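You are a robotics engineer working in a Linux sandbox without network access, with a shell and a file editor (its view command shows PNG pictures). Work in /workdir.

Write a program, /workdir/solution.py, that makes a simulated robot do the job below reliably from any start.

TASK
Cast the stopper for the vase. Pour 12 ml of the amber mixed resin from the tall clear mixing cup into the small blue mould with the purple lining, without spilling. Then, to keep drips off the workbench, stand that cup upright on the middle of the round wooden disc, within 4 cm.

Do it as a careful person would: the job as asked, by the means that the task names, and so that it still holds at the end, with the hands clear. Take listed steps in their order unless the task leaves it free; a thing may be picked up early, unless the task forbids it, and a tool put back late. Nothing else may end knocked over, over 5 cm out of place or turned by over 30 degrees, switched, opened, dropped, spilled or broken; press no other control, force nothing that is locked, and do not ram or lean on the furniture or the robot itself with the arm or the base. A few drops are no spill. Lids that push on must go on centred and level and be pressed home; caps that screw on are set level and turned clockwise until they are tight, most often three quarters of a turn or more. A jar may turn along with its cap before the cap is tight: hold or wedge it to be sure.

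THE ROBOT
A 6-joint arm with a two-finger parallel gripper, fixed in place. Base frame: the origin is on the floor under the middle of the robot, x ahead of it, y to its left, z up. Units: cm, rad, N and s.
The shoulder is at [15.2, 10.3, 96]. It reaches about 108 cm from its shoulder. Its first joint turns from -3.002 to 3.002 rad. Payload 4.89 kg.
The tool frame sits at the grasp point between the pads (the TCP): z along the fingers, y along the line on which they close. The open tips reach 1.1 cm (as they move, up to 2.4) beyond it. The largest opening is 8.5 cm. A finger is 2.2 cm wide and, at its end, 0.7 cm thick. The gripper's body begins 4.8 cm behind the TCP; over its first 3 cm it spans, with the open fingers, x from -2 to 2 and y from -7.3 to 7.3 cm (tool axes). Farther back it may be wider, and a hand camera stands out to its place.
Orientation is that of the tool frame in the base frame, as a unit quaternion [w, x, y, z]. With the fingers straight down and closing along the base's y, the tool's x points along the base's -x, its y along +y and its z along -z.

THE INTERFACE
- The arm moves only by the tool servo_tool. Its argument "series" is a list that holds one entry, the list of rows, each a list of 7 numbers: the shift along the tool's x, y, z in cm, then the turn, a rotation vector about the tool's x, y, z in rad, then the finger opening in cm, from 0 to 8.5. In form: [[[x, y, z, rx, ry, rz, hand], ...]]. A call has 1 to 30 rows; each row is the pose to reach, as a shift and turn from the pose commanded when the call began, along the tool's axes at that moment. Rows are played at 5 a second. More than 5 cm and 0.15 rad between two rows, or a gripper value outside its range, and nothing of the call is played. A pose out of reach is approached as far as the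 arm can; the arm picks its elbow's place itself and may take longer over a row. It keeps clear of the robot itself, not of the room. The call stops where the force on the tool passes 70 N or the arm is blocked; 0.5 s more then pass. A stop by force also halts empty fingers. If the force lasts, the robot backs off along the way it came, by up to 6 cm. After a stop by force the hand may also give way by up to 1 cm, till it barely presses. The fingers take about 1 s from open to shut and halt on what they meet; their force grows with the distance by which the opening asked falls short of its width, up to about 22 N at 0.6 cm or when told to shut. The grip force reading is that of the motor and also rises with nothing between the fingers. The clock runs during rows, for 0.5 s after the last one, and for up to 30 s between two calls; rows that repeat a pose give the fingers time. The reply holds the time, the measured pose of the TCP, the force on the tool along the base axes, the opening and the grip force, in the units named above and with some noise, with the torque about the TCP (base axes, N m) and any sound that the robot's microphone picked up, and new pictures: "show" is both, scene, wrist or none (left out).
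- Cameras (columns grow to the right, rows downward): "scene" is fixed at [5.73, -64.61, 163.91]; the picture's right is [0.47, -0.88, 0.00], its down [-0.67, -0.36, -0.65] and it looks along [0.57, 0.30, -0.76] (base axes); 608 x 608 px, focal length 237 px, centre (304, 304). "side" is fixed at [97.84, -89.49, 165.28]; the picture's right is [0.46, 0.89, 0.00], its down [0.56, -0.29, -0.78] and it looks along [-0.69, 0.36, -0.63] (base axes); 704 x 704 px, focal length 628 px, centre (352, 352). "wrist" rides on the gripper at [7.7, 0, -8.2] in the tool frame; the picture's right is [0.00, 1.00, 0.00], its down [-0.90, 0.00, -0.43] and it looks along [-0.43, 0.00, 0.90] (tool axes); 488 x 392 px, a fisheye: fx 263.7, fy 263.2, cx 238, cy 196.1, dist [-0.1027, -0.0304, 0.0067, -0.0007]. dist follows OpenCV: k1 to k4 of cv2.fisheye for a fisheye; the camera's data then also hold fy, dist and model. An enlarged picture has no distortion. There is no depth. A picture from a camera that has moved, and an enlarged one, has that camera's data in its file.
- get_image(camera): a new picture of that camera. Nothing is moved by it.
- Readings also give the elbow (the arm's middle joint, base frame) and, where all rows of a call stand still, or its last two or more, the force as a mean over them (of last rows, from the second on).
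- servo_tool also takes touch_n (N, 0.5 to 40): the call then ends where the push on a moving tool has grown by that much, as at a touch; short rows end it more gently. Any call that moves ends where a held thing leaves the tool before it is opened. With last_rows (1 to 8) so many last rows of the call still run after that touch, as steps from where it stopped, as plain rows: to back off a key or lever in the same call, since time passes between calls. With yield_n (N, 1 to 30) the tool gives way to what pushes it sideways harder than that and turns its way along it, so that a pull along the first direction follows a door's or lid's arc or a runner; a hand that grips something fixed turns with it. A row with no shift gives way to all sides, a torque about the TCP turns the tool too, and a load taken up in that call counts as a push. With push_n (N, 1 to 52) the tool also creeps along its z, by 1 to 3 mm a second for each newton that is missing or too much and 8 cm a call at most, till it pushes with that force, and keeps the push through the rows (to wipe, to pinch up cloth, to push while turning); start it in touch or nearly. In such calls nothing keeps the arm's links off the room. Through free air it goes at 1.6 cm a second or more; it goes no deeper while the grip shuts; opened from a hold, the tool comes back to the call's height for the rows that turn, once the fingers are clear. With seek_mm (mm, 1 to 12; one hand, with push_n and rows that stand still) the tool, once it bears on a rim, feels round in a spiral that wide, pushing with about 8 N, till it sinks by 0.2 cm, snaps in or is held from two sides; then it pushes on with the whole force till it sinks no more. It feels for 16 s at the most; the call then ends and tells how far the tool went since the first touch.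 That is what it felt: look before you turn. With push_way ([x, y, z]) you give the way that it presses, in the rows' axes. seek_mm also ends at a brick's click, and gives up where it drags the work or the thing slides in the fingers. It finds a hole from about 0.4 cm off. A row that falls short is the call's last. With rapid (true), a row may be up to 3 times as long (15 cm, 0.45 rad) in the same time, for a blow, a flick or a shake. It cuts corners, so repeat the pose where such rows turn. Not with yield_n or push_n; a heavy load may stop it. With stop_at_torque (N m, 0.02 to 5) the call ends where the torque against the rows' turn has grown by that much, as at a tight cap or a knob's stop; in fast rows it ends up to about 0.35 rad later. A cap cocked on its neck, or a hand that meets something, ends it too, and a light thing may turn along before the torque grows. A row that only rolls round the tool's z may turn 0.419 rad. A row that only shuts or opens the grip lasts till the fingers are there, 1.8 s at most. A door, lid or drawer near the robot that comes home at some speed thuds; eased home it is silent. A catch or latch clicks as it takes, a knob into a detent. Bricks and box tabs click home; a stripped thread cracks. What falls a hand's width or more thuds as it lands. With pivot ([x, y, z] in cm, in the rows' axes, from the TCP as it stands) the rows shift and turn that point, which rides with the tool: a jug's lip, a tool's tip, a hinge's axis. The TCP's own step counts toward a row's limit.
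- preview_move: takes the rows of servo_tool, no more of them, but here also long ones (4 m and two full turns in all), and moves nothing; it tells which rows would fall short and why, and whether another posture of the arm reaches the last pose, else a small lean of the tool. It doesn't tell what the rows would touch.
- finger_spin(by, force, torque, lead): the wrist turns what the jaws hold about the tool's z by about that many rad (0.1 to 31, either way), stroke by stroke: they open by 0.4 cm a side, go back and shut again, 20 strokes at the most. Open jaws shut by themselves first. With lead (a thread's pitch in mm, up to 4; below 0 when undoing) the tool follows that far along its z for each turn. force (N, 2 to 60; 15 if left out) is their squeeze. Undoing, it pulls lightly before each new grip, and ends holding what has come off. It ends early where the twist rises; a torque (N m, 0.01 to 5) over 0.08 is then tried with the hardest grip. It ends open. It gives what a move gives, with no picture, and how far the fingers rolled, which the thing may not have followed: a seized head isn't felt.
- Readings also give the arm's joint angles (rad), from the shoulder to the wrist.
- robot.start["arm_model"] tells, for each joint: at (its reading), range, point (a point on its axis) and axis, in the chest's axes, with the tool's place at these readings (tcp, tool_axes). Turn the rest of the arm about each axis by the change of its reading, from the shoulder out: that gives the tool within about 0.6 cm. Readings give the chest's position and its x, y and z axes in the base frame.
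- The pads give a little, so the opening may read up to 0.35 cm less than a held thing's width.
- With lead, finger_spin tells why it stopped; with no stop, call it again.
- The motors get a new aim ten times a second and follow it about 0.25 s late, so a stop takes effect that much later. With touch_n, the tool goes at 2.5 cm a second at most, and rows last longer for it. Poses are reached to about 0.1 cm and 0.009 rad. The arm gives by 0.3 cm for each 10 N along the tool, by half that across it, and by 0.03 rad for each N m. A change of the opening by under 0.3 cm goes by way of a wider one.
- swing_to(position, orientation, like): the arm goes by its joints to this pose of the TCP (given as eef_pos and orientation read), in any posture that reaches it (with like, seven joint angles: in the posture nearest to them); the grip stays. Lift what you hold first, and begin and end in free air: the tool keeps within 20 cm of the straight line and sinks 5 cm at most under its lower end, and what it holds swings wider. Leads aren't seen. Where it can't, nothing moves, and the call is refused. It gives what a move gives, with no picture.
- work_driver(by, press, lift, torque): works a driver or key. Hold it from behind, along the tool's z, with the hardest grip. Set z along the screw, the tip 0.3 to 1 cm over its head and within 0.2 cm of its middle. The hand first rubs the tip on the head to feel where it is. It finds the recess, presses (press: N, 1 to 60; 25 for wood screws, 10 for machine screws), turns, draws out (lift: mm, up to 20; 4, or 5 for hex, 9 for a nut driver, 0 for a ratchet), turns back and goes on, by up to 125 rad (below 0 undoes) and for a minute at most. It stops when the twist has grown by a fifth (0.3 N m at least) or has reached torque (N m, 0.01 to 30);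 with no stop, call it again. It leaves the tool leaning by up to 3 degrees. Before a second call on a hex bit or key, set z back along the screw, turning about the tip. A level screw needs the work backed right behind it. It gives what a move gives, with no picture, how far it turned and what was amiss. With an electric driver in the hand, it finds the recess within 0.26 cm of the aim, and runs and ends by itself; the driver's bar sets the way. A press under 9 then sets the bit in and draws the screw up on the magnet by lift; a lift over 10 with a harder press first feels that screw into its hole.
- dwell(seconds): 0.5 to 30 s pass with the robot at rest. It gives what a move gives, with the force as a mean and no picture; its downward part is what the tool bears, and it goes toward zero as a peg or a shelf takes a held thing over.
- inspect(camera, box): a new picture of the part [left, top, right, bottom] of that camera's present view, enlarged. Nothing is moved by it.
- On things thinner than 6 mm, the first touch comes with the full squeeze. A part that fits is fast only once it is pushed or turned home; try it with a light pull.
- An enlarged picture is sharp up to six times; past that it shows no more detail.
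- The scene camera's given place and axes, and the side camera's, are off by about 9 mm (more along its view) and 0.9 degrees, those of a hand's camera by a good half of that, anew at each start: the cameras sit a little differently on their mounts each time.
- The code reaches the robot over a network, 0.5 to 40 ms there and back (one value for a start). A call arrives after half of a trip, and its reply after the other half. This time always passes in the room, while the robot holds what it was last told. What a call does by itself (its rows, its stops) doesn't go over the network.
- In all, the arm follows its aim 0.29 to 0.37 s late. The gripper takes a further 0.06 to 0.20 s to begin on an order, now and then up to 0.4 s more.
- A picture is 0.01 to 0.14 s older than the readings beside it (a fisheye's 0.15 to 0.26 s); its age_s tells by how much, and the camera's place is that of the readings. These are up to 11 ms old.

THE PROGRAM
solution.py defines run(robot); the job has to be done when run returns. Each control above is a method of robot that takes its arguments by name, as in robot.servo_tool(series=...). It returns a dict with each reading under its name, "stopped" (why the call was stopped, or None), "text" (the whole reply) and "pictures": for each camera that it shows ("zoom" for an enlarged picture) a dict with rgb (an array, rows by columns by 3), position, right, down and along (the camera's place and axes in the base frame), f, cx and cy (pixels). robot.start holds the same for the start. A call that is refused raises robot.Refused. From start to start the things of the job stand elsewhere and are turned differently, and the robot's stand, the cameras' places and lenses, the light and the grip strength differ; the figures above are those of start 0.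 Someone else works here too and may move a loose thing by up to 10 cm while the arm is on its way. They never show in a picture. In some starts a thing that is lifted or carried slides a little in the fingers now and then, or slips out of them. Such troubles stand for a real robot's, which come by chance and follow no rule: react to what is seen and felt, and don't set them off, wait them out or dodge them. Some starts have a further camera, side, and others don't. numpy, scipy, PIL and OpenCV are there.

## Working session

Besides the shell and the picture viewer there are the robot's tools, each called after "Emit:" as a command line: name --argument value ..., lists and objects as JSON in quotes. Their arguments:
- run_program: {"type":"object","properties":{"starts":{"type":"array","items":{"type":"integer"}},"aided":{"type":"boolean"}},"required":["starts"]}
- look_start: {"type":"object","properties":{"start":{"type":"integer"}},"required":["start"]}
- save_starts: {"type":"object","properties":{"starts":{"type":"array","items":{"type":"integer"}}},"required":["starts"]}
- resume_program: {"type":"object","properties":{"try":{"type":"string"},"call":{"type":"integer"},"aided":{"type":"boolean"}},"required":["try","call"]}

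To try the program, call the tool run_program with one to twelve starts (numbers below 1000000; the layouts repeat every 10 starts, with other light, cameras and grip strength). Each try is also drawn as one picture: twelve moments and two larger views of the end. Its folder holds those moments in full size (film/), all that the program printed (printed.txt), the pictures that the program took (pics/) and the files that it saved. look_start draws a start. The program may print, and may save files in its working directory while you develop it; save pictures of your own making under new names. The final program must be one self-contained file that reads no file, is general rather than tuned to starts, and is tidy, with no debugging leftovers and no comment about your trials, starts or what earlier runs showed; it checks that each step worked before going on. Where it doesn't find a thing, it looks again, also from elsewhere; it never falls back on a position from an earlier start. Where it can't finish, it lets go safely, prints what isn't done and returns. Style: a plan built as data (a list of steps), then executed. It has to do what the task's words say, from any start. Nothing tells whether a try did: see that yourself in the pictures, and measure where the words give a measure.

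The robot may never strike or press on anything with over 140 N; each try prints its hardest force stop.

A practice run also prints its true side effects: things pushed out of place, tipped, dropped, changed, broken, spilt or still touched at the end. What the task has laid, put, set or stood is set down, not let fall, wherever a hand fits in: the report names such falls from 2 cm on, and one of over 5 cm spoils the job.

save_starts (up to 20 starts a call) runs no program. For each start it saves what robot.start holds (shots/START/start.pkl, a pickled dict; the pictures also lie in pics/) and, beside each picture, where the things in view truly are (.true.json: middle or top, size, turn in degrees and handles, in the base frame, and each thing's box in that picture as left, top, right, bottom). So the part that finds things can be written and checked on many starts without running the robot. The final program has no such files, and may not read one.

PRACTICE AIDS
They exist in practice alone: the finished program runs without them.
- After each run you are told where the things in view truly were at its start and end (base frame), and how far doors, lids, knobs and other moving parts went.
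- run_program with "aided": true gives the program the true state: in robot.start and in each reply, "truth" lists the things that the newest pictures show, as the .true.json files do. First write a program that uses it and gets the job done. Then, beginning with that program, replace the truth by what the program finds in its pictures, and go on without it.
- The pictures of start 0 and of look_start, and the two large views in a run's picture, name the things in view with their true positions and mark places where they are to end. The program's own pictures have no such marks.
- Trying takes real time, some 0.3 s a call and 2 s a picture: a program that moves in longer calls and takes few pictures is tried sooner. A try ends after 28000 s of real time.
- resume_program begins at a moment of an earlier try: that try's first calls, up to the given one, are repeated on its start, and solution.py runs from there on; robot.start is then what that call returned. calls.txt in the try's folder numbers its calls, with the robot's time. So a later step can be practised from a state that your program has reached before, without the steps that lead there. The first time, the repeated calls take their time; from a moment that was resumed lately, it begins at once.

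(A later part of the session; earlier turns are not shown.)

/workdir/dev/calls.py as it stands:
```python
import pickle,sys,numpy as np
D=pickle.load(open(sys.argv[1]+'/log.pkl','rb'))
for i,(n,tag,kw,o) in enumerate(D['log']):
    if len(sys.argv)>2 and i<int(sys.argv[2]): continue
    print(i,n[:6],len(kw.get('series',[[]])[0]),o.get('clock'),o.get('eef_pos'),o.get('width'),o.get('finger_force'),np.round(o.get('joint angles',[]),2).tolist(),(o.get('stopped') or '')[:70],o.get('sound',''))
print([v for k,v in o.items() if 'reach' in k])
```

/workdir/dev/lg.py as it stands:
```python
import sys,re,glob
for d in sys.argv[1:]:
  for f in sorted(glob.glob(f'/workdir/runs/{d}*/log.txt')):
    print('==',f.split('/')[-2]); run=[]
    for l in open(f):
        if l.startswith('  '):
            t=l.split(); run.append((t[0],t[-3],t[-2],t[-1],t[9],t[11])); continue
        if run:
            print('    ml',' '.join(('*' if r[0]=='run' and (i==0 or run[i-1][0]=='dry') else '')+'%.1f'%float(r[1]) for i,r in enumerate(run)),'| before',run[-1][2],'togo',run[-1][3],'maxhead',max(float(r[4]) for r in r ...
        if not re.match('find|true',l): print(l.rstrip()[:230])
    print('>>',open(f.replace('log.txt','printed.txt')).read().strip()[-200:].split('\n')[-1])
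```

Emit:
run_program --starts '[1070,2071,3072,4073,5074,6075,7076,8077,9078,10079,123454,654325]' --aided false

```text
start 1070: the program ran to its end; ended at 177 s after 97 calls; force stops 0; side effects: none; picture: runs/018_start1070/film.png
truly, at the start (base frame, cm): mixing cup middle [24.9, -56.7, 94.7], turned 121.0 degrees; silicone mould middle [50.3, -39.8, 93.1], turned 0.0 degrees; round table top middle [31.2, -82.6, 90.9], turned 44.0 degrees; bottle cap middle [9.5, -57.4, 101.5], turned 40.0 degrees; bottle cap middle [5.6, -62.8, 101.5], turned 40.0 degrees; hardener bottle middle [9.5, -57.4, 96.0], turned 40.0 degrees; sheathing tape middle [-9.9, -44.8, 93.0], turned 58.0 degrees; resin bottle middle [5.6, -62.8, 96.0], turned 40.0 degrees; screwdriver middle [11.4, -39.9, 91.5], turned -40.0 degrees; masking tape middle [21.7, -37.0, 91.7], turned 10.0 degrees; stirring stick middle [7.0, -77.0, 90.1], turned 0.0 degrees
truly, at the end (base frame, cm): mixing cup middle [31.1, -82.6, 96.5], turned 118.0 degrees; silicone mould middle [50.3, -39.7, 93.1], turned 0.0 degrees; round table top middle [31.2, -82.6, 90.9], turned 44.0 degrees; bottle cap middle [5.6, -62.8, 101.5], turned 40.0 degrees; bottle cap middle [9.5, -57.4, 101.5], turned 40.0 degrees; resin bottle middle [5.6, -62.8, 96.0], turned 40.0 degrees; stirring stick middle [7.0, -77.0, 90.1], turned 0.0 degrees; putty scrap middle [15.0, -62.9, 90.1], turned 0.0 degrees; hardener bottle middle [9.5, -57.4, 96.0], turned 40.0 degrees; putty plug middle [54.4, -77.1, 100.7], turned 0.0 degrees; measuring cup middle [46.4, -57.5, 91.6], turned 20.0 degrees; vase middle [54.4, -77.1, 96.0], turned 0.0 degrees; masking tape middle [21.7, -37.0, 91.7], turned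 10.0 degrees
truly, parts that move: resin box lid turns from 0 (shut) to 170 (open) degrees: 36.5 at the start, 36.5 to 36.5 on the way, 36.5 at the end
Poured 12.7 ml; the cup stands 0.2 cm from the disc's middle.

start 2071: the program ran to its end; ended at 183 s after 99 calls; force stops 0; side effects: none; picture: runs/018_start2071/film.png
truly, at the start (base frame, cm): mixing cup middle [28.3, -53.0, 94.7], turned -17.0 degrees; silicone mould middle [45.3, -39.8, 93.1], turned 0.0 degrees; round table top middle [24.7, -79.9, 90.9], turned -26.0 degrees; bottle cap middle [0.6, -62.8, 101.5], turned 40.0 degrees; mixing cup middle [-29.0, -87.0, 94.7], turned 40.0 degrees; resin bottle middle [0.6, -62.8, 96.0], turned 40.0 degrees; bottle cap middle [4.5, -57.4, 101.5], turned 40.0 degrees; mixing cup middle [-40.0, -82.0, 94.7], turned 70.0 degrees; stirring stick middle [2.0, -77.0, 90.1], turned 0.0 degrees; hardener bottle middle [4.5, -57.4, 96.0], turned 40.0 degrees; stirring stick middle [-48.8, -71.2, 95.4], turned -4.0 degrees; stirring stick middle [-49.0, -72.2, 95.1], turned -5.0 degrees; sheathing tape middle [-14.9, -44.8, 93.0], turned 58.0 degrees; pot lid middle [-44.0, -55.0, 95.9], turned 0.0 degrees; putty scrap middle [10.0, -62.9, 90.1], turned 0.0 degrees; stick tin middle [-50.0, -72.0, 93.4], turned 0.0 degrees
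truly, at the end (base frame, cm): mixing cup middle [24.8, -79.9, 96.5], turned -46.0 degrees; silicone mould middle [45.3, -39.7, 93.1], turned 0.0 degrees; round table top middle [24.7, -79.9, 90.9], turned -26.0 degrees; bottle cap middle [0.6, -62.8, 101.5], turned 40.0 degrees; bottle cap middle [4.5, -57.4, 101.5], turned 40.0 degrees; resin bottle middle [0.6, -62.8, 96.0], turned 40.0 degrees; stirring stick middle [2.0, -77.0, 90.1], turned 0.0 degrees; hardener bottle middle [4.5, -57.4, 96.0], turned 40.0 degrees; putty scrap middle [10.0, -62.9, 90.1], turned 0.0 degrees; putty plug middle [49.5, -77.1, 100.7], turned 0.0 degrees; measuring cup middle [41.4, -57.5, 91.6], turned 20.0 degrees; vase middle [49.5, -77.1, 96.0], turned 0.0 degrees; masking tape middle [16.7, -37.0, 91.7], turned 10.0 degrees; sheathing tape middle [-14.9, -44.8, 93.0], turned 58.0 degrees
truly, parts that move: resin box lid turns from 0 (shut) to 170 (open) degrees: 36.5 at the start, 36.5 to 36.5 on the way, 36.5 at the end
Trouble with 'stand the cup on the middle of the disc': stopped in row 6: the held thing left the tool; the commanded pose is now the measured one
Trouble with 'stand the cup on the middle of the disc': the arm fell short of its aim
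Poured 12.7 ml; the cup stands 0.1 cm from the disc's middle.

start 3072: the program ran to its end; ended at 173 s after 90 calls; force stops 0; side effects: none; picture: runs/018_start3072/film.png
truly, at the start (base frame, cm): mixing cup middle [73.1, 29.3, 94.7], turned -40.0 degrees; silicone mould middle [44.8, 45.3, 93.1], turned 90.0 degrees; round table top middle [98.7, 12.0, 90.9], turned 144.0 degrees; masking tape middle [42.0, 16.7, 91.7], turned 100.0 degrees; bottle cap middle [62.4, 4.5, 101.5], turned 130.0 degrees; wood splint middle [39.3, 38.4, 90.2], turned 94.0 degrees; crumpled cling film middle [44.8, 44.8, 91.8]; hardener bottle middle [62.4, 4.5, 96.0], turned 130.0 degrees; paper towel middle [35.6, 39.6, 89.6], its own corners [[43.5, 23.3, 90.0], [51.2, 48.6, 90.0], [27.3, 55.9, 89.9], [24.3, 30.8, 82.8]], 95% lying open; bottle cap middle [67.8, 0.6, 101.5], turned 130.0 degrees; measuring cup middle [62.5, 41.4, 91.6], turned 110.0 degrees; screwdriver middle [44.9, 6.4, 91.5], turned 50.0 degrees; plywood offcut middle [46.5, 49.1, 90.6], turned 94.0 degrees; measuring cup middle [61.9, 48.2, 91.6], turned -120.0 degrees; resin bottle middle [67.8, 0.6, 96.0], turned 130.0 degrees
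truly, at the end (base frame, cm): mixing cup middle [98.8, 12.0, 96.5], turned -50.0 degrees; silicone mould middle [44.7, 45.3, 93.1], turned 90.0 degrees; round table top middle [98.7, 12.0, 90.9], turned 144.0 degrees; bottle cap middle [67.8, 0.6, 101.5], turned 130.0 degrees; stirring stick middle [82.0, 2.0, 90.1], turned 90.0 degrees; resin bottle middle [67.8, 0.6, 96.0], turned 130.0 degrees; bottle cap middle [62.4, 4.5, 101.5], turned 130.0 degrees; hardener bottle middle [62.4, 4.5, 96.0], turned 130.0 degrees; mixing cup middle [92.0, -29.0, 94.7], turned 130.0 degrees; putty scrap middle [67.9, 10.0, 90.1], turned 90.0 degrees; mixing cup middle [87.0, -40.0, 94.7], turned 160.0 degrees; tape drawer middle [108.6, 6.1, 74.6], slid to 0.0 (shut 0.0, open 33.0)
truly, parts that move: resin box lid turns from 0 (shut) to 170 (open) degrees: 36.5 at the start, 36.5 to 36.5 on the way, 36.5 at the end; tape drawer slides from 0 (shut) to 330 (open) mm: 0 at the start, 0 to 0 on the way, 0 at the end; tools drawer slides from 0 (shut) to 330 (open) mm: 0 at the start, 0 to 0 on the way, 0 at the end
Poured 12.3 ml; the cup stands 0.2 cm from the disc's middle.

start 4073: the program ran to its end; ended at 168 s after 86 calls; force stops 0; side effects: none; picture: runs/018_start4073/film.png
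truly, at the start (base frame, cm): mixing cup middle [25.5, -59.0, 94.7], turned -7.0 degrees; silicone mould middle [45.3, -39.8, 93.1], turned 0.0 degrees; round table top middle [25.7, -88.4, 90.9], turned 123.0 degrees; paper towel middle [39.6, -30.6, 89.6], its own corners [[23.3, -38.5, 90.0], [48.6, -46.2, 90.0], [55.9, -22.3, 89.9], [30.8, -19.3, 82.8]], 95% lying open; wood splint middle [38.4, -34.3, 90.2], turned 4.0 degrees; crumpled cling film middle [44.8, -39.8, 91.8]; plywood offcut middle [49.1, -41.5, 90.6], turned 4.0 degrees; resin box lid middle [72.9, -42.4, 104.2], turned to 36.5 degrees (shut 0.0, open 170.0); masking tape middle [16.7, -37.0, 91.7], turned 10.0 degrees; taped dowel middle [63.2, -36.2, 90.3], turned -97.0 degrees
truly, at the end (base frame, cm): mixing cup middle [25.7, -88.5, 96.5], turned -58.0 degrees; silicone mould middle [45.3, -39.7, 93.1], turned 0.0 degrees; round table top middle [25.7, -88.4, 90.9], turned 123.0 degrees; bottle cap middle [0.6, -62.8, 101.5], turned 40.0 degrees; bottle cap middle [4.5, -57.4, 101.5], turned 40.0 degrees; stirring stick middle [2.0, -77.0, 90.1], turned 0.0 degrees; resin bottle middle [0.6, -62.8, 96.0], turned 40.0 degrees; putty scrap middle [10.0, -62.9, 90.1], turned 0.0 degrees; hardener bottle middle [4.5, -57.4, 96.0], turned 40.0 degrees; putty plug middle [49.5, -77.1, 100.7], turned 0.0 degrees; vase middle [49.5, -77.1, 96.0], turned 0.0 degrees; measuring cup middle [41.4, -57.5, 91.6], turned 20.0 degrees
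truly, parts that move: resin box lid turns from 0 (shut) to 170 (open) degrees: 36.5 at the start, 36.5 to 36.5 on the way, 36.5 at the end
Poured 11.8 ml; the cup stands 0.2 cm from the disc's middle.

start 5074: the program ran to its end; ended at 182 s after 99 calls; force stops 0; side effects: none; picture: runs/018_start5074/film.png
truly, at the start (base frame, cm): mixing cup middle [21.7, -59.2, 94.7], turned -106.0 degrees; silicone mould middle [45.3, -39.8, 93.1], turned 0.0 degrees; round table top middle [26.9, -80.5, 90.9], turned -54.0 degrees; paper towel middle [39.6, -30.6, 89.6], its own corners [[23.3, -38.5, 90.0], [48.6, -46.2, 90.0], [55.9, -22.3, 89.9], [30.8, -19.3, 82.8]], 95% lying open; wood splint middle [38.4, -34.3, 90.2], turned 4.0 degrees; crumpled cling film middle [44.8, -39.8, 91.8]; plywood offcut middle [49.1, -41.5, 90.6], turned 4.0 degrees; resin box lid middle [72.9, -42.4, 104.2], turned to 36.5 degrees (shut 0.0, open 170.0); taped dowel middle [63.2, -36.2, 90.3], turned -97.0 degrees
truly, at the end (base frame, cm): mixing cup middle [26.9, -80.5, 96.5], turned -126.0 degrees; silicone mould middle [45.3, -39.7, 93.1], turned 0.0 degrees; round table top middle [26.9, -80.5, 90.9], turned -54.0 degrees; bottle cap middle [0.6, -62.8, 101.5], turned 40.0 degrees; bottle cap middle [4.5, -57.4, 101.5], turned 40.0 degrees; resin bottle middle [0.6, -62.8, 96.0], turned 40.0 degrees; hardener bottle middle [4.5, -57.4, 96.0], turned 40.0 degrees; putty scrap middle [10.0, -62.9, 90.1], turned 0.0 degrees; stirring stick middle [2.0, -77.0, 90.1], turned 0.0 degrees; putty plug middle [49.5, -77.1, 100.7], turned 0.0 degrees; measuring cup middle [41.4, -57.5, 91.6], turned 20.0 degrees; vase middle [49.5, -77.1, 96.0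], turned 0.0 degrees; masking tape middle [16.7, -37.0, 91.7], turned 10.0 degrees; measuring cup middle [48.2, -56.9, 91.6], turned 150.0 degrees
truly, parts that move: resin box lid turns from 0 (shut) to 170 (open) degrees: 36.5 at the start, 36.5 to 36.5 on the way, 36.5 at the end
Poured 12.2 ml; the cup stands 0.2 cm from the disc's middle.

start 6075: the program ran to its end; ended at 174 s after 92 calls; force stops 0; side effects: none; picture: runs/018_start6075/film.png
truly, at the start (base frame, cm): mixing cup middle [64.1, 28.1, 94.7], turned -117.0 degrees; silicone mould middle [44.8, 45.3, 93.1], turned 90.0 degrees; round table top middle [95.2, 10.7, 90.9], turned -172.0 degrees; paper towel middle [35.6, 39.6, 89.6], its own corners [[43.5, 23.3, 90.0], [51.2, 48.6, 90.0], [27.3, 55.9, 89.9], [24.3, 30.8, 82.8]], 95% lying open; wood splint middle [39.3, 38.4, 90.2], turned 94.0 degrees; crumpled cling film middle [44.8, 44.8, 91.8]; plywood offcut middle [46.5, 49.1, 90.6], turned 94.0 degrees; masking tape middle [42.0, 16.7, 91.7], turned 100.0 degrees; taped dowel middle [41.2, 63.2, 90.3], turned -7.0 degrees
truly, at the end (base frame, cm): mixing cup middle [95.3, 10.9, 96.5], turned -162.0 degrees; silicone mould middle [44.7, 45.3, 93.1], turned 90.0 degrees; round table top middle [95.2, 10.7, 90.9], turned -172.0 degrees; bottle cap middle [67.8, 0.6, 101.5], turned 130.0 degrees; stirring stick middle [82.0, 2.0, 90.1], turned 90.0 degrees; resin bottle middle [67.8, 0.6, 96.0], turned 130.0 degrees; bottle cap middle [62.4, 4.5, 101.5], turned 130.0 degrees; hardener bottle middle [62.4, 4.5, 96.0], turned 130.0 degrees; mixing cup middle [92.0, -29.0, 94.7], turned 130.0 degrees; sheathing tape middle [49.8, -14.9, 93.0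], turned 148.0 degrees; mixing cup middle [87.0, -40.0, 94.7], turned 160.0 degrees
truly, parts that move: resin box lid turns from 0 (shut) to 170 (open) degrees: 36.5 at the start, 36.5 to 36.5 on the way, 36.5 at the end
Poured 12.9 ml; the cup stands 0.1 cm from the disc's middle.

start 7076: the program ran to its end; ended at 168 s after 90 calls; force stops 0; side effects: none; picture: runs/018_start7076/film.png
truly, at the start (base frame, cm): mixing cup middle [33.5, -54.1, 94.7], turned 103.0 degrees; silicone mould middle [50.3, -39.8, 93.1], turned 0.0 degrees; round table top middle [29.8, -81.6, 90.9], turned 54.0 degrees; paper towel middle [44.6, -30.6, 89.6], its own corners [[28.3, -38.5, 90.0], [53.6, -46.2, 90.0], [60.9, -22.3, 89.9], [35.8, -19.3, 82.8]], 95% lying open; wood splint middle [43.4, -34.3, 90.2], turned 4.0 degrees; crumpled cling film middle [49.8, -39.8, 91.8]; plywood offcut middle [54.1, -41.5, 90.6], turned 4.0 degrees
truly, at the end (base frame, cm): mixing cup middle [29.8, -81.4, 96.5], turned 74.0 degrees; silicone mould middle [50.3, -39.7, 93.1], turned 0.0 degrees; round table top middle [29.8, -81.6, 90.9], turned 54.0 degrees; bottle cap middle [5.6, -62.8, 101.5], turned 40.0 degrees; bottle cap middle [9.5, -57.4, 101.5], turned 40.0 degrees; resin bottle middle [5.6, -62.8, 96.0], turned 40.0 degrees; hardener bottle middle [9.5, -57.4, 96.0], turned 40.0 degrees; putty scrap middle [15.0, -62.9, 90.1], turned 0.0 degrees; stirring stick middle [7.0, -77.0, 90.1], turned 0.0 degrees; putty plug middle [54.5, -77.1, 100.7], turned 0.0 degrees; measuring cup middle [46.4, -57.5, 91.6], turned 20.0 degrees; vase middle [54.5, -77.1, 96.0], turned 0.0 degrees; masking tape middle [21.7, -37.0, 91.7], turned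 10.0 degrees; sheathing tape middle [-9.9, -44.8, 93.0], turned 58.0 degrees
truly, parts that move: resin box lid turns from 0 (shut) to 170 (open) degrees: 36.5 at the start, 36.5 to 36.5 on the way, 36.5 at the end
Poured 12.1 ml; the cup stands 0.1 cm from the disc's middle.

start 8077: the program ran to its end; ended at 277 s after 145 calls; force stops 0; side effects: none; picture: runs/018_start8077/film.png
truly, at the start (base frame, cm): mixing cup middle [29.9, -53.4, 94.7], turned 103.0 degrees; silicone mould middle [45.3, -39.8, 93.1], turned 0.0 degrees; round table top middle [26.8, -83.1, 90.9], turned 144.0 degrees; wood splint middle [38.4, -34.3, 90.2], turned 4.0 degrees; crumpled cling film middle [44.8, -39.8, 91.8]; paper towel middle [39.6, -30.6, 89.6], its own corners [[23.3, -38.5, 90.0], [48.6, -46.2, 90.0], [55.9, -22.3, 89.9], [30.8, -19.3, 82.8]], 95% lying open; masking tape middle [16.7, -37.0, 91.7], turned 10.0 degrees; plywood offcut middle [49.1, -41.5, 90.6], turned 4.0 degrees; measuring cup middle [41.4, -57.5, 91.6], turned 20.0 degrees; measuring cup middle [48.2, -56.9, 91.6], turned 150.0 degrees; bottle cap middle [4.5, -57.4, 101.5], turned 40.0 degrees; taped dowel middle [63.2, -36.2, 90.3], turned -97.0 degrees; screwdriver middle [6.4, -39.9, 91.5], turned -40.0 degrees; resin box lid middle [72.9, -42.4, 104.2], turned to 36.5 degrees (shut 0.0, open 170.0)
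truly, at the end (base frame, cm): mixing cup middle [26.8, -83.1, 96.5], turned 73.0 degrees; silicone mould middle [45.3, -39.7, 93.1], turned 0.0 degrees; round table top middle [26.8, -83.1, 90.9], turned 144.0 degrees; bottle cap middle [0.6, -62.8, 101.5], turned 40.0 degrees; stirring stick middle [2.0, -77.0, 90.1], turned 0.0 degrees; bottle cap middle [4.5, -57.4, 101.5], turned 40.0 degrees; resin bottle middle [0.6, -62.8, 96.0], turned 40.0 degrees; hardener bottle middle [4.5, -57.4, 96.0], turned 40.0 degrees; putty plug middle [49.5, -77.1, 100.7], turned 0.0 degrees; vase middle [49.5, -77.1, 96.0], turned 0.0 degrees; measuring cup middle [41.4, -57.5, 91.6], turned 20.0 degrees; mixing cup middle [-29.0, -87.0, 94.7], turned 40.0 degrees
truly, parts that move: resin box lid turns from 0 (shut) to 170 (open) degrees: 36.5 at the start, 36.5 to 36.5 on the way, 36.5 at the end
Trouble with 'pour 12 ml into the mould': the cup has slid too far in the fingers
Trouble with 'pour 12 ml into the mould': the cup has slid too far in the fingers
Trouble with 'pour 12 ml into the mould': the cup has slid too far in the fingers
Poured 12.8 ml; the cup stands 0.2 cm from the disc's middle.

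start 9078: the program ran to its end; ended at 175 s after 95 calls; force stops 0; side effects: none; picture: runs/018_start9078/film.png
truly, at the start (base frame, cm): mixing cup middle [71.0, 25.6, 94.7], turned 41.0 degrees; silicone mould middle [44.7, 45.4, 93.1], turned 90.0 degrees; round table top middle [99.9, 14.6, 90.9], turned 12.0 degrees; bottle cap middle [62.4, 4.6, 101.5], turned 130.0 degrees; bottle cap middle [67.8, 0.7, 101.5], turned 130.0 degrees; hardener bottle middle [62.4, 4.6, 96.0], turned 130.0 degrees; resin bottle middle [67.8, 0.7, 96.0], turned 130.0 degrees; masking tape middle [42.0, 16.8, 91.7], turned 100.0 degrees; putty scrap middle [67.9, 10.1, 90.1], turned 90.0 degrees; screwdriver middle [44.9, 6.4, 91.5], turned 50.0 degrees; sheathing tape middle [49.8, -14.9, 93.0], turned 148.0 degrees; stirring stick middle [82.0, 2.0, 90.1], turned 90.0 degrees; measuring cup middle [62.4, 41.4, 91.6], turned 110.0 degrees
truly, at the end (base frame, cm): mixing cup middle [99.8, 14.6, 96.5], turned -2.0 degrees; silicone mould middle [44.7, 45.4, 93.1], turned 90.0 degrees; round table top middle [99.9, 14.6, 90.9], turned 12.0 degrees; stirring stick middle [82.0, 2.0, 90.1], turned 90.0 degrees; bottle cap middle [67.8, 0.7, 101.5], turned 130.0 degrees; resin bottle middle [67.8, 0.7, 96.0], turned 130.0 degrees; bottle cap middle [62.4, 4.6, 101.5], turned 130.0 degrees; putty scrap middle [67.9, 10.1, 90.1], turned 90.0 degrees; hardener bottle middle [62.4, 4.6, 96.0], turned 130.0 degrees; mixing cup middle [92.0, -29.0, 94.7], turned 130.0 degrees
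truly, parts that move: resin box lid turns from 0 (shut) to 170 (open) degrees: 36.5 at the start, 36.5 to 36.5 on the way, 36.5 at the end
Poured 11.7 ml; the cup stands 0.2 cm from the disc's middle.

start 10079: the program ran to its end; ended at 170 s after 89 calls; force stops 0; side effects: none; picture: runs/018_start10079/film.png
truly, at the start (base frame, cm): mixing cup middle [24.1, -56.1, 94.7], turned -9.0 degrees; silicone mould middle [40.3, -39.8, 93.1], turned 0.0 degrees; round table top middle [20.1, -89.1, 90.9], turned -87.0 degrees; bottle cap middle [-0.5, -57.4, 101.5], turned 40.0 degrees; masking tape middle [11.7, -37.0, 91.7], turned 10.0 degrees; hardener bottle middle [-0.5, -57.4, 96.0], turned 40.0 degrees; bottle cap middle [-4.4, -62.8, 101.5], turned 40.0 degrees; screwdriver middle [1.4, -39.9, 91.5], turned -40.0 degrees; resin bottle middle [-4.4, -62.8, 96.0], turned 40.0 degrees; putty scrap middle [5.0, -62.9, 90.1], turned 0.0 degrees; wood splint middle [33.4, -34.3, 90.2], turned 4.0 degrees; measuring cup middle [36.4, -57.5, 91.6], turned 20.0 degrees; sheathing tape middle [-19.9, -44.8, 93.0], turned 58.0 degrees; crumpled cling film middle [39.8, -39.8, 91.8]; paper towel middle [34.6, -30.6, 89.6], its own corners [[18.3, -38.5, 90.0], [43.6, -46.2, 90.0], [50.9, -22.3, 89.9], [25.8, -19.3, 82.8]], 95% lying open; plywood offcut middle [44.1, -41.5, 90.6], turned 4.0 degrees
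truly, at the end (base frame, cm): mixing cup middle [20.1, -89.1, 96.5], turned -58.0 degrees; silicone mould middle [40.3, -39.7, 93.1], turned 0.0 degrees; round table top middle [20.1, -89.1, 90.9], turned -87.0 degrees; bottle cap middle [-4.4, -62.8, 101.5], turned 40.0 degrees; bottle cap middle [-0.5, -57.4, 101.5], turned 40.0 degrees; stirring stick middle [-3.0, -77.0, 90.1], turned 0.0 degrees; resin bottle middle [-4.4, -62.8, 96.0], turned 40.0 degrees; putty scrap middle [5.0, -62.9, 90.1], turned 0.0 degrees; hardener bottle middle [-0.5, -57.4, 96.0], turned 40.0 degrees; putty plug middle [44.4, -77.1, 100.7], turned 0.0 degrees; vase middle [44.4, -77.1, 96.0], turned 0.0 degrees; measuring cup middle [36.4, -57.5, 91.6], turned 20.0 degrees
truly, parts that move: resin box lid turns from 0 (shut) to 170 (open) degrees: 36.5 at the start, 36.5 to 36.5 on the way, 36.5 at the end
Poured 12.0 ml; the cup stands 0.1 cm from the disc's middle.

start 123454: the program ran to its end; ended at 201 s after 107 calls; force stops 0; side effects: none; picture: runs/018_start123454/film.png
truly, at the start (base frame, cm): mixing cup middle [21.7, -59.2, 94.7], turned -106.0 degrees; silicone mould middle [45.3, -39.8, 93.1], turned 0.0 degrees; round table top middle [26.9, -80.5, 90.9], turned -54.0 degrees; wood splint middle [38.4, -34.3, 90.2], turned 4.0 degrees; paper towel middle [39.6, -30.6, 89.6], its own corners [[23.3, -38.5, 90.0], [48.6, -46.2, 90.0], [55.9, -22.3, 89.9], [30.8, -19.3, 82.8]], 95% lying open; crumpled cling film middle [44.8, -39.8, 91.8]; masking tape middle [16.7, -37.0, 91.7], turned 10.0 degrees; plywood offcut middle [49.1, -41.5, 90.6], turned 4.0 degrees; measuring cup middle [41.4, -57.5, 91.6], turned 20.0 degrees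; measuring cup middle [48.2, -56.9, 91.6], turned 150.0 degrees; bottle cap middle [4.5, -57.4, 101.5], turned 40.0 degrees
truly, at the end (base frame, cm): mixing cup middle [26.9, -80.5, 96.5], turned -133.0 degrees; silicone mould middle [45.3, -39.7, 93.1], turned 0.0 degrees; round table top middle [26.9, -80.5, 90.9], turned -54.0 degrees; bottle cap middle [0.6, -62.8, 101.5], turned 40.0 degrees; bottle cap middle [4.5, -57.4, 101.5], turned 40.0 degrees; resin bottle middle [0.6, -62.8, 96.0], turned 40.0 degrees; hardener bottle middle [4.5, -57.4, 96.0], turned 40.0 degrees; putty scrap middle [10.0, -62.9, 90.1], turned 0.0 degrees; stirring stick middle [2.0, -77.0, 90.1], turned 0.0 degrees; putty plug middle [49.5, -77.1, 100.7], turned 0.0 degrees; measuring cup middle [41.4, -57.5, 91.6], turned 20.0 degrees; vase middle [49.5, -77.1, 96.0], turned 0.0 degrees; masking tape middle [16.7, -37.0, 91.7], turned 10.0 degrees; measuring cup middle [48.2, -56.9, 91.6], turned 150.0 degrees
truly, parts that move: resin box lid turns from 0 (shut) to 170 (open) degrees: 36.5 at the start, 36.5 to 36.5 on the way, 36.5 at the end
Poured 11.6 ml; the cup stands 0.1 cm from the disc's middle.

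start 654325: the program ran to its end; ended at 166 s after 89 calls; force stops 0; side effects: none; picture: runs/018_start654325/film.png
truly, at the start (base frame, cm): mixing cup middle [64.1, 28.1, 94.7], turned -116.0 degrees; silicone mould middle [44.7, 45.4, 93.1], turned 90.0 degrees; round table top middle [95.2, 10.7, 90.9], turned -172.0 degrees; bottle cap middle [62.4, 4.6, 101.5], turned 130.0 degrees; masking tape middle [42.0, 16.8, 91.7], turned 100.0 degrees; bottle cap middle [67.8, 0.7, 101.5], turned 130.0 degrees; hardener bottle middle [62.4, 4.6, 96.0], turned 130.0 degrees; screwdriver middle [44.9, 6.4, 91.5], turned 50.0 degrees; resin bottle middle [67.8, 0.7, 96.0], turned 130.0 degrees; putty scrap middle [67.9, 10.1, 90.1], turned 90.0 degrees; sheathing tape middle [49.8, -14.9, 93.0], turned 148.0 degrees; wood splint middle [39.3, 38.4, 90.2], turned 94.0 degrees; paper towel middle [35.6, 39.6, 89.6], its own corners [[43.5, 23.3, 90.0], [51.2, 48.6, 90.0], [27.3, 55.9, 89.9], [24.3, 30.8, 82.8]], 95% lying open; crumpled cling film middle [44.7, 44.9, 91.8]
truly, at the end (base frame, cm): mixing cup middle [95.2, 10.8, 96.5], turned -136.0 degrees; silicone mould middle [44.7, 45.4, 93.1], turned 90.0 degrees; round table top middle [95.2, 10.7, 90.9], turned -172.0 degrees; bottle cap middle [67.8, 0.7, 101.5], turned 130.0 degrees; stirring stick middle [82.0, 2.0, 90.1], turned 90.0 degrees; resin bottle middle [67.8, 0.7, 96.0], turned 130.0 degrees; bottle cap middle [62.4, 4.6, 101.5], turned 130.0 degrees; hardener bottle middle [62.4, 4.6, 96.0], turned 130.0 degrees; putty scrap middle [67.9, 10.1, 90.1], turned 90.0 degrees; mixing cup middle [92.0, -29.0, 94.7], turned 130.0 degrees; mixing cup middle [87.0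, -40.0, 94.7], turned 160.0 degrees
truly, parts that move: resin box lid turns from 0 (shut) to 170 (open) degrees: 36.5 at the start, 36.5 to 36.5 on the way, 36.5 at the end
Poured 12.2 ml; the cup stands 0.2 cm from the disc's middle.
```

```bash
cd /workdir && python3 dev/lg.py 018 | grep -v -E '^(pick|touch|stand|pour|TROUBLE|>>)' | sed -e 's/ head .*\] \(-\?[0-9.]*\) \[.*/ poured \1/' -e 's/^    ml \(3[5-9].*\)\( [0-9.]* [0-9.]* [0-9.]* |\)/    ..\2/' | cut -c1-220; python3 dev/lg.py 018_start8077 018_start2071 | grep -v '^    ml' | cut -c1-200; python3 dev/calls.py runs/018_start2071 82 | grep -v previe | cut -c1-200
```

```text
== 018_start10079
gauge #23 51.3 6.84 tilt 50.72 V 40.14 poured 0.0
    .. 26.9 26.4 25.7 | before 37.08 togo -0.34 maxhead 0.226 arm 76.58
gauge #56 103.5 6.84 tilt 51.67 V 28.88 poured 11.26
    ml 24.3 25.7 25.9 24.3 24.7 24.7 24.4 23.8 24.3 23.9 *24.5 24.6 24.6 24.2 24.0 23.0 22.7 | before 24.36 togo -0.55 maxhead 0.135 arm 77.05
gauge #77 138.5 6.84 tilt 50.86 V 28.12 poured 12.02
== 018_start1070
gauge #22 48.6 6.76 tilt 50.58 V 40.50 poured 0.0
    .. 26.5 26.6 26.0 | before 37.44 togo -0.27 maxhead 0.177 arm 74.32
gauge #55 99.4 6.74 tilt 47.78 V 29.86 poured 10.65
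    ml 26.6 26.9 26.6 27.1 26.6 26.2 26.3 26.3 26.0 *26.4 26.1 26.2 26.2 26.4 25.8 25.5 25.6 24.9 25.1 25.3 24.6 24.7 24.4 | before 26.33 togo -0.13 maxhead 0.194 arm 78.25
gauge #83 143.7 6.57 tilt 50.13 V 27.79 poured 12.72
== 018_start123454
gauge #33 73.5 6.74 tilt 50.71 V 39.79 poured 0.0
    .. 26.7 25.6 25.8 | before 36.71 togo -0.09 maxhead 0.15 arm 78.38
gauge #63 120.0 6.74 tilt 50.15 V 29.85 poured 9.94
    ml 25.5 25.9 25.6 25.0 24.5 24.5 24.5 24.5 24.4 24.1 *25.1 24.2 23.7 24.0 23.5 23.9 23.4 23.1 24.6 22.8 22.3 23.0 22.1 | before 24.49 togo -0.22 maxhead 0.139 arm 79.79
gauge #90 162.6 6.74 tilt 50.30 V 28.14 poured 11.64
== 018_start2071
gauge #23 50.4 6.79 tilt 50.08 V 39.94 poured 0.0
    .. 26.0 26.3 25.4 | before 36.83 togo -0.32 maxhead 0.183 arm 75.62
gauge #54 99.8 6.79 tilt 51.62 V 29.45 poured 10.49
gauge #59 109.7 6.7 tilt 51.31 V 29.49 poured 10.45
    ml 24.8 24.1 24.7 24.3 24.2 24.1 24.1 23.6 23.9 23.8 23.4 23.7 *23.9 23.5 23.3 23.5 22.8 21.4 21.4 | before 23.76 togo -0.68 maxhead 0.195 arm 81.25
gauge #82 147.8 6.7 tilt 50.36 V 27.28 poured 12.66
== 018_start3072
gauge #21 46.4 6.72 tilt 50.66 V 40.15 poured 0.0
    .. 26.1 26.4 24.4 | before 36.82 togo -0.66 maxhead 0.191 arm 76.18
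gauge #55 101.7 6.77 tilt 50.91 V 28.98 poured 11.17
    ml 25.6 25.7 25.4 25.3 25.2 25.3 25.0 24.7 *25.5 25.3 25.0 24.9 24.9 24.6 24.6 23.9 23.9 | before 25.27 togo -0.18 maxhead 0.136 arm 76.60
gauge #76 136.6 6.77 tilt 50.96 V 27.80 poured 12.34
== 018_start4073
gauge #23 53.3 6.89 tilt 50.36 V 40.01 poured 0.0
    .. 25.8 25.6 25.3 | before 36.27 togo -0.06 maxhead 0.197 arm 76.00
gauge #54 103.8 6.89 tilt 50.54 V 29.13 poured 10.88
    ml 24.9 24.7 24.6 24.8 24.7 24.6 25.0 24.9 24.6 *24.8 24.3 24.0 23.4 23.5 23.4 23.0 | before 24.75 togo -0.07 maxhead 0.131 arm 76.59
gauge #74 137.7 6.89 tilt 50.21 V 28.25 poured 11.75
== 018_start5074
gauge #23 51.1 6.84 tilt 50.16 V 40.14 poured 0.0
    .. 26.4 25.3 25.2 | before 36.48 togo -0.35 maxhead 0.224 arm 75.90
gauge #56 102.6 6.84 tilt 51.19 V 29.76 poured 10.38
    ml 25.9 25.5 25.6 25.7 25.1 25.1 25.3 25.4 24.9 *25.6 25.1 25.4 24.8 24.6 24.6 24.1 24.5 23.8 23.9 24.0 24.0 23.5 22.8 | before 25.21 togo -0.11 maxhead 0.154 arm 76.73
gauge #83 145.2 6.84 tilt 51.38 V 27.94 poured 12.2
== 018_start6075
gauge #22 48.2 6.79 tilt 50.31 V 40.40 poured 0.0
    .. 26.3 26.2 25.2 | before 36.57 togo -0.15 maxhead 0.213 arm 75.68
gauge #55 100.9 6.59 tilt 51.09 V 30.03 poured 10.37
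    ml 25.9 26.0 26.7 26.8 26.4 25.2 26.4 25.9 25.6 25.8 *25.9 25.6 25.6 25.8 25.0 25.0 24.7 24.7 23.9 22.8 | before 25.82 togo -0.75 maxhead 0.215 arm 78.21
gauge #79 140.4 6.54 tilt 50.09 V 27.50 poured 12.9
== 018_start654325
gauge #21 44.6 6.79 tilt 50.31 V 40.22 poured 0.0
    .. 25.3 25.4 24.2 | before 35.99 togo -0.49 maxhead 0.206 arm 75.67
gauge #53 94.7 6.79 tilt 50.33 V 28.79 poured 11.42
    ml 24.2 24.4 24.1 24.3 23.7 23.5 23.8 23.5 24.3 24.1 *23.8 23.7 23.5 23.8 22.8 22.6 | before 23.8 togo -0.02 maxhead 0.151 arm 76.00
gauge #73 127.1 6.79 tilt 50.91 V 28.06 poured 12.16
== 018_start7076
gauge #22 48.4 6.76 tilt 50.58 V 40.47 poured 0.0
    .. 27.3 26.5 25.8 | before 36.84 togo -0.01 maxhead 0.202 arm 74.31
gauge #50 92.5 6.81 tilt 50.80 V 29.43 poured 11.04
    ml 24.6 23.8 24.0 24.6 24.1 24.5 24.5 23.6 23.7 *23.9 23.4 23.0 23.2 23.9 22.9 22.6 22.7 22.7 | before 24.01 togo -0.18 maxhead 0.133 arm 78.53
gauge #72 127.9 6.75 tilt 50.09 V 28.38 poured 12.09
== 018_start8077
gauge #23 50.3 6.74 tilt 50.25 V 40.00 poured 0.0
gauge #29 60.9 6.63 tilt 52.44 V 40.17 poured -0.17
gauge #37 75.8 6.46 tilt 50.47 V 39.91 poured 0.09
gauge #69 141.9 6.79 tilt 50.16 V 39.88 poured 0.13
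    .. 26.3 25.7 25.3 | before 36.8 togo -0.62 maxhead 0.193 arm 73.93
gauge #100 191.2 6.79 tilt 50.91 V 29.04 poured 10.96
    ml 24.4 24.6 24.2 23.9 23.6 23.9 23.8 23.8 *24.4 24.0 23.5 23.6 23.4 22.4 23.2 23.2 22.9 23.0 22.9 21.9 | before 23.87 togo -0.11 maxhead 0.148 arm 74.10
gauge #124 230.6 6.79 tilt 51.28 V 27.24 poured 12.76
== 018_start9078
gauge #22 47.5 6.82 tilt 50.19 V 40.33 poured 0.0
    .. 26.3 25.8 25.1 | before 36.63 togo -0.53 maxhead 0.21 arm 76.35
gauge #54 96.5 6.82 tilt 50.92 V 29.84 poured 10.5
    ml 25.1 25.3 24.9 25.0 24.9 25.1 25.3 25.4 *25.2 25.3 25.3 24.4 24.5 24.5 24.8 24.9 24.1 24.8 23.6 23.7 22.9 | before 25.16 togo -0.23 maxhead 0.113 arm 76.70
gauge #79 135.9 6.82 tilt 50.75 V 28.63 poured 11.7
== 018_start8077
pick up the cup #17 42.8 6.74 tilt 2.75 V 39.72 head -7.565 arm 0.11 [ 2.39  0.06 -1.51]
gauge #23 50.3 6.74 tilt 50.25 V 40.00 head -2.305 arm 47.17 [ 2.34  0.12 -1.45] 0.0 [ 45.35 -39.89  94.92]
gauge #29 60.9 6.63 tilt 52.44 V 40.17 head -2.021 arm 55.11 [ 2.59  0.11 -1.48] -0.17 [ 45.35 -39.87  94.75]
TROUBLE #30 63.1 6.46 tilt 58.42 V 37.03 head -1.368 arm 63.07 [ 3.15  0.06 -1.39] the cup has slid too far in the fingers
gauge #37 75.8 6.46 tilt 50.47 V 39.91 head -2.280 arm 53.25 [ 3.17  0.11 -1.38] 0.09 [ 45.34 -39.88  94.92]
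TROUBLE #38 78.1 6.46 tilt 58.17 V 36.83 head -1.406 arm 63.42 [ 3.13  0.02 -1.36] the cup has slid too far in the fingers
TROUBLE #45 92.4 6.37 tilt 50.14 V 40.00 head -2.319 arm 51.77 [ 3.64  0.06 -1.12] the cup has slid too far in the fingers
touch #50 110.5 6.37 tilt 0.27 V 39.77 head -7.734 arm 1.52 [ 3.66  0.07 -1.19] True [0.05 0.06 0.  ] [ -0.29 -43.09 115.59]
pick up the cup #63 134.3 6.8 tilt 0.24 V 39.81 head -7.734 arm 0.19 [ 1.9   0.05 -1.91]
gauge #69 141.9 6.79 tilt 50.16 V 39.88 head -2.321 arm 48.18 [ 2.24  0.08 -1.77] 0.13 [ 45.36 -39.87  94.93]
gauge #100 191.2 6.79 tilt 50.91 V 29.04 head -2.591 arm 48.99 [ 2.25  0.07 -1.82] 10.96 [ 45.35 -39.86  94.84]
gauge #124 230.6 6.79 tilt 51.28 V 27.24 head -2.610 arm 49.44 [ 2.29  0.07 -1.84] 12.76 [ 45.34 -39.86  94.71]
pour 12 ml into the mould #125 234.2 6.79 tilt 19.38 V 27.70 head -6.530 arm 18.11 [ 2.29  0.06 -1.74]
touch #140 267.7 6.26 tilt 0.65 V 26.14 head -8.244 arm -14.99 [ 4.55  0.11 -0.87] True [ 0.09 -0.01 -0.13] [ -6.79 -68.53 110.14]
stand the cup on the middle of the disc #145 277.4 8.51 tilt 0.24 V 28.52 head -8.176 arm -14.99 [ 26.76 -83.29 101.11]
>> Poured 12.8 ml; the cup stands 0.2 cm from the disc's middle.
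== 018_start2071
pick up the cup #17 42.7 6.79 tilt 0.64 V 38.37 head -7.764 arm -0.07 [ 1.94  0.04 -1.81]
gauge #23 50.4 6.79 tilt 50.08 V 39.94 head -2.329 arm 49.94 [ 1.86  0.11 -1.76] 0.0 [ 45.38 -39.84  94.93]
gauge #54 99.8 6.79 tilt 51.62 V 29.45 head -2.484 arm 51.52 [ 1.9  0.1 -1.8] 10.49 [ 45.36 -39.84  94.75]
gauge #59 109.7 6.7 tilt 51.31 V 29.49 head -2.523 arm 56.22 [ 2.27  0.05 -1.86] 10.45 [ 45.35 -39.84  94.7 ]
gauge #82 147.8 6.7 tilt 50.36 V 27.28 head -2.728 arm 55.32 [ 2.25  0.05 -1.85] 12.66 [ 45.34 -39.84  94.65]
pour 12 ml into the mould #83 151.5 6.7 tilt 19.73 V 26.35 head -6.543 arm 25.10 [ 2.31  0.05 -1.86]
TROUBLE #87 157.3 6.65 tilt 19.73 V 26.35 head -6.543 arm 13.44 [ 2.31  0.05 -1.86] stopped in row 6: the held thing left the tool; the commanded pose is now the measured one
touch #94 173.7 6.4 tilt 0.48 V 25.88 head -8.265 arm -1.70 [ 3.55 -0.02 -1.41] True [ 0.05 -0.03 -0.02] [ -4.14 -60.17 111.52]
TROUBLE #99 182.7 8.53 tilt 0.26 V 27.81 head -8.203 arm -1.84 [ 24.58 -80.03 101.13] the arm fell short of its aim
>> Poured 12.7 ml; the cup stands 0.1 cm from the disc's middle.
82 inspec 0 None None None None []  
83 servo_ 13 151.5 [40.19, -40.07, 112.03] 6.7 7.3 [-1.29, -0.04, 0.0, 1.72, 1.72, 1.23, 1.79]  
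86 servo_ 16 155.7 [31.99, -59.84, 111.76] 6.7 7.8 [-1.54, 0.17, 0.0, 1.59, 2.0, 1.11, 2.02]  
87 servo_ 16 157.3 [30.59, -63.78, 111.6] 6.65 5.0 [-1.57, 0.24, 0.0, 1.53, 2.04, 1.09, 2.08] stopped in row 6: the held thing left the tool; the commanded pose is  
88 servo_ 6 159.2 [30.98, -63.87, 111.53] 6.61 4.4 [-1.61, 0.23, 0.0, 1.61, 2.13, 0.94, 2.08]  
89 servo_ 3 160.7 [30.98, -63.87, 111.52] 6.45 11.5 [-1.61, 0.23, 0.0, 1.61, 2.13, 0.94, 2.08]  
92 servo_ 14 164.4 [23.92, -80.0, 111.07] 6.4 10.0 [-1.72, 0.57, 0.0, 1.16, 2.02, 0.84, 2.0]  
93 servo_ 10 170.5 [23.35, -79.25, 99.52] 6.4 10.4 [-1.74, 0.64, 0.0, 1.37, 2.28, 0.8, 1.99]  
94 servo_ 18 173.7 [23.46, -79.3, 97.63] 6.4 11.1 [-1.74, 0.66, 0.0, 1.38, 2.32, 0.79, 1.99] stopped in row 12: the force on the tool changed by as much as was ask 
95 servo_ 3 175.3 [23.56, -79.24, 97.63] 8.53 0.1 [-1.74, 0.66, 0.0, 1.38, 2.32, 0.79, 2.0]  
96 servo_ 3 176.9 [23.48, -79.31, 97.64] 8.53 0.1 [-1.74, 0.66, 0.0, 1.38, 2.32, 0.79, 1.99]  
97 servo_ 11 179.8 [23.46, -79.38, 105.5] 8.53 0.0 [-1.74, 0.59, 0.0, 1.29, 2.15, 0.79, 1.99]  
98 inspec 0 None None None None []  
99 servo_ 13 182.7 [12.67, -73.91, 113.38] 8.53 0.1 [-1.91, 0.41, 0.0, 1.31, 1.82, 0.76, 1.75]  
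["row 9 (row 9: the arm would meet the robot's body; short by 0.7 cm and 0.0 rad)"]
```

```bash
cd /workdir && cat > dev/t_reg.py <<'E'
import glob,re,numpy as np
st=[]
for f in sorted(glob.glob('runs/01[6-9]*/log.txt')+glob.glob('runs/02*/log.txt')):
    run=[];last=None
    for l in open(f):
        t=l.split()
        if l.startswith('  '): run.append((t[0]=='run',float(t[-3]),float(t[-2]),float(t[9]),float(t[11]),float(t[5])))
        elif t[0]=='gauge':
            V=float(t[7])
            if run and run[-1][0] and sum(r[0] for r in run)>3: st.append((f,np.array(run),last-V))
            run=[];last=V
def trend(r,n,a): return np.polyval(np.polyfit(np.arange(-n+1,1),r[-n:],1),a)
y=np.array([s[2] for s in st]); big=y>3.5
F={'fall':[s[1][-1,2]-trend(s[1][:,1],5,0.5) for s in st],'fall8':[s[1][-1,2]-trend(s[1][:,1],8,0.5) for s in st],
   'fallall':[np.mean(s[1][s[1][:,0]==0,1])-trend(s[1][:,1],7,0.5) for s in st],
   'head':[s[1][-4:,3].mean() for s in st],'sumhead':[np.maximum(s[1][:,3]-0.06,0).sum() for s in st],'n':[s[1][:,0].sum() for s in st]}
F={k:np.array(v) for k,v in F.items()}
for name,m in (('small',~big),('big',y>9)):
    print(name,m.sum(),'plain err',np.mean((F['fall']-y)[m]).round(2),np.std((F['fall']-y)[m]).round(2))
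    for ks in (['fall'],['fall8'],['fallall'],['sumhead'],['n'],['fall','head'],['fall','sumhead'],['fall','n'],['fall8','sumhead'],['fallall','sumhead'],['fall','head','n']):
        A=np.column_stack([F[k][m] for k in ks]+[np.ones(m.sum())]); c=np.linalg.lstsq(A,y[m],rcond=None)[0]
        print('  ',ks,c.round(2),np.sqrt(((A@c-y[m])**2).sum()/(m.sum()-len(c))).round(2))
print(np.round(np.column_stack([y,F['fall'],F['sumhead'],F['n']])[np.argsort(y)],2).tolist())
E
python3 dev/t_reg.py; python3 dev/calls.py runs/018_start8077 125 | grep -v previe | cut -c1-170
```

```text
small 17 plain err 0.67 0.44
   ['fall'] [ 1.07 -0.8 ] 0.47
   ['fall8'] [ 1.28 -0.86] 0.4
   ['fallall'] [ 1.01 -0.6 ] 0.37
   ['sumhead'] [2.67 0.13] 0.38
   ['n'] [ 0.16 -0.25] 0.57
   ['fall', 'head'] [ 0.64 11.93 -1.37] 0.39
   ['fall', 'sumhead'] [ 0.44  1.94 -0.4 ] 0.36
   ['fall', 'n'] [ 0.83  0.08 -1.13] 0.43
   ['fall8', 'sumhead'] [ 0.68  1.6  -0.53] 0.33
   ['fallall', 'sumhead'] [ 0.59  1.41 -0.42] 0.32
   ['fall', 'head', 'n'] [ 0.33 12.87  0.09 -1.78] 0.31
big 30 plain err 0.92 0.51
   ['fall'] [0.9  0.34] 0.52
   ['fall8'] [0.83 1.18] 0.54
   ['fallall'] [0.9  0.21] 0.47
   ['sumhead'] [ 0.55 10.49] 0.78
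   ['n'] [0.08 9.65] 0.79
   ['fall', 'head'] [ 0.91 -2.29  0.48] 0.53
   ['fall', 'sumhead'] [0.88 0.13 0.36] 0.53
   ['fall', 'n'] [ 0.97 -0.05  0.39] 0.52
   ['fall8', 'sumhead'] [0.8  0.22 1.13] 0.54
   ['fallall', 'sumhead'] [0.88 0.23 0.13] 0.47
   ['fall', 'head', 'n'] [ 0.97 -0.79 -0.04  0.43] 0.53
[[0.14, 1.34, 0.2, 5.0], [0.29, 1.5, 0.35, 8.0], [0.41, 1.33, 0.15, 7.0], [0.44, 1.66, 0.12, 7.0], [0.73, 1.22, 0.25, 6.0], [0.76, 1.9, 0.4, 7.0], [0.88, 1.76, 0.29, 7.0], [1.05, 1.72, 0.24, 9.0], [1.18, 1.61, 0.31, 9.0], [1.21, 2.26, 0.37, 13.0], [1.43, 1.4, 0.48, 9.0], [1.71, 2.74, 0.49, 13.0], [1.8, 1.72, 0.4, 12.0], [1.82, 2.24, 0.43, 14.0], [2.07, 2.01, 0.74, 14.0], [2.21, 2.75, 0.65, 7.0], [2.53, 2.88, 1.04, 10.0], [4.01, 4.79, 0.9, 14.0], [7.38, 7.71, 0.96, 17.0], [9.94, 11.36, 0.87, 20.0], [10.37, 11.41, 1.74, 20.0], [10.38, 11.61, 1.61, 23.0], [10.49, 11.79, 1.71, 20.0], [10.49, 11.58, 1.14, 20.0], [10.54, 12.42, 2.21, 23.0], [10.64, 11.53, 1.28, 21.0], [10.73, 12.5, 1.62, 19.0], [10.84, 11.76, 1.76, 19.0], [10.88, 11.32, 1.52, 18.0], [11.03, 12.73, 1.13, 20.0], [11.04, 11.27, 1.48, 18.0], [11.07, 12.32, 1.31, 18.0], [11.17, 11.93, 1.34, 22.0], [11.26, 11.6, 1.96, 20.0], [11.42, 12.62, 1.7, 22.0], [11.43, 11.76, 1.78, 19.0], [11.45, 13.16, 1.92, 23.0], [11.52, 12.44, 1.76, 21.0], [11.73, 12.67, 1.36, 21.0], [11.82, 12.27, 1.16, 18.0], [11.93, 13.02, 1.78, 24.0], [12.0, 13.3, 1.34, 19.0], [12.06, 13.09, 2.59, 27.0], [12.18, 12.3, 1.82, 19.0], [12.28, 13.11, 1.22, 19.0], [12.3, 12.9, 2.08, 20.0], [12.71, 13.12, 2.19, 25.0], [12.8, 13.46, 1.47, 25.0], [12.98, 12.77, 1.47, 19.0]]
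125 servo_ 13 234.2 [40.21, -40.15, 111.84] 6.79 7.5 [-1.34, -0.08, 0.0, 1.79, 1.77, 1.1, 1.74]  
128 servo_ 16 238.4 [33.51, -60.8, 111.71] 6.66 4.1 [-1.57, 0.23, 0.0, 1.53, 1.9, 0.94, 1.79]  
129 servo_ 16 242.3 [27.15, -81.82, 111.54] 6.6 1.9 [-1.68, 0.63, 0.0, 1.07, 2.02, 0.81, 2.05]  
130 servo_ 3 243.9 [27.16, -81.82, 111.59] 6.46 8.4 [-1.68, 0.63, 0.0, 1.07, 2.02, 0.81, 2.05]  
133 servo_ 15 247.9 [25.73, -63.41, 116.74] 6.46 5.9 [-1.78, 0.14, 0.0, 1.68, 2.13, 0.67, 1.95]  
135 servo_ 22 253.3 [12.19, -92.47, 116.69] 6.46 6.4 [-1.87, 1.0, 0.0, 0.33, 1.54, 0.61, 1.81]  
137 servo_ 14 257.0 [25.49, -82.94, 110.48] 6.33 4.5 [-1.74, 0.8, 0.0, 0.78, 1.48, 0.6, 1.45]  
138 servo_ 3 258.5 [25.49, -82.94, 110.48] 6.26 9.8 [-1.74, 0.8, 0.0, 0.78, 1.49, 0.6, 1.45]  
139 servo_ 10 264.6 [25.31, -82.92, 98.54] 6.26 10.2 [-1.76, 0.86, 0.0, 1.0, 1.73, 0.54, 1.41]  
140 servo_ 17 267.7 [25.4, -82.99, 96.71] 6.26 9.6 [-1.76, 0.88, 0.0, 1.03, 1.78, 0.53, 1.4] stopped in row 12: the force on the tool changed by as much as was ask 
141 servo_ 3 269.3 [25.4, -82.99, 96.7] 8.51 0.1 [-1.76, 0.88, 0.0, 1.03, 1.78, 0.53, 1.4]  
142 servo_ 3 270.8 [25.34, -83.2, 96.71] 8.51 0.1 [-1.76, 0.88, 0.0, 1.02, 1.77, 0.53, 1.4]  
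143 servo_ 11 273.7 [25.27, -83.18, 104.67] 8.51 0.0 [-1.76, 0.83, 0.0, 0.92, 1.61, 0.53, 1.4]  
144 inspec 0 None None None None []  
145 servo_ 13 277.4 [11.34, -81.7, 113.6] 8.51 0.1 [-1.93, 0.84, 0.0, 0.59, 1.02, 0.58, 1.08]  
[]
```

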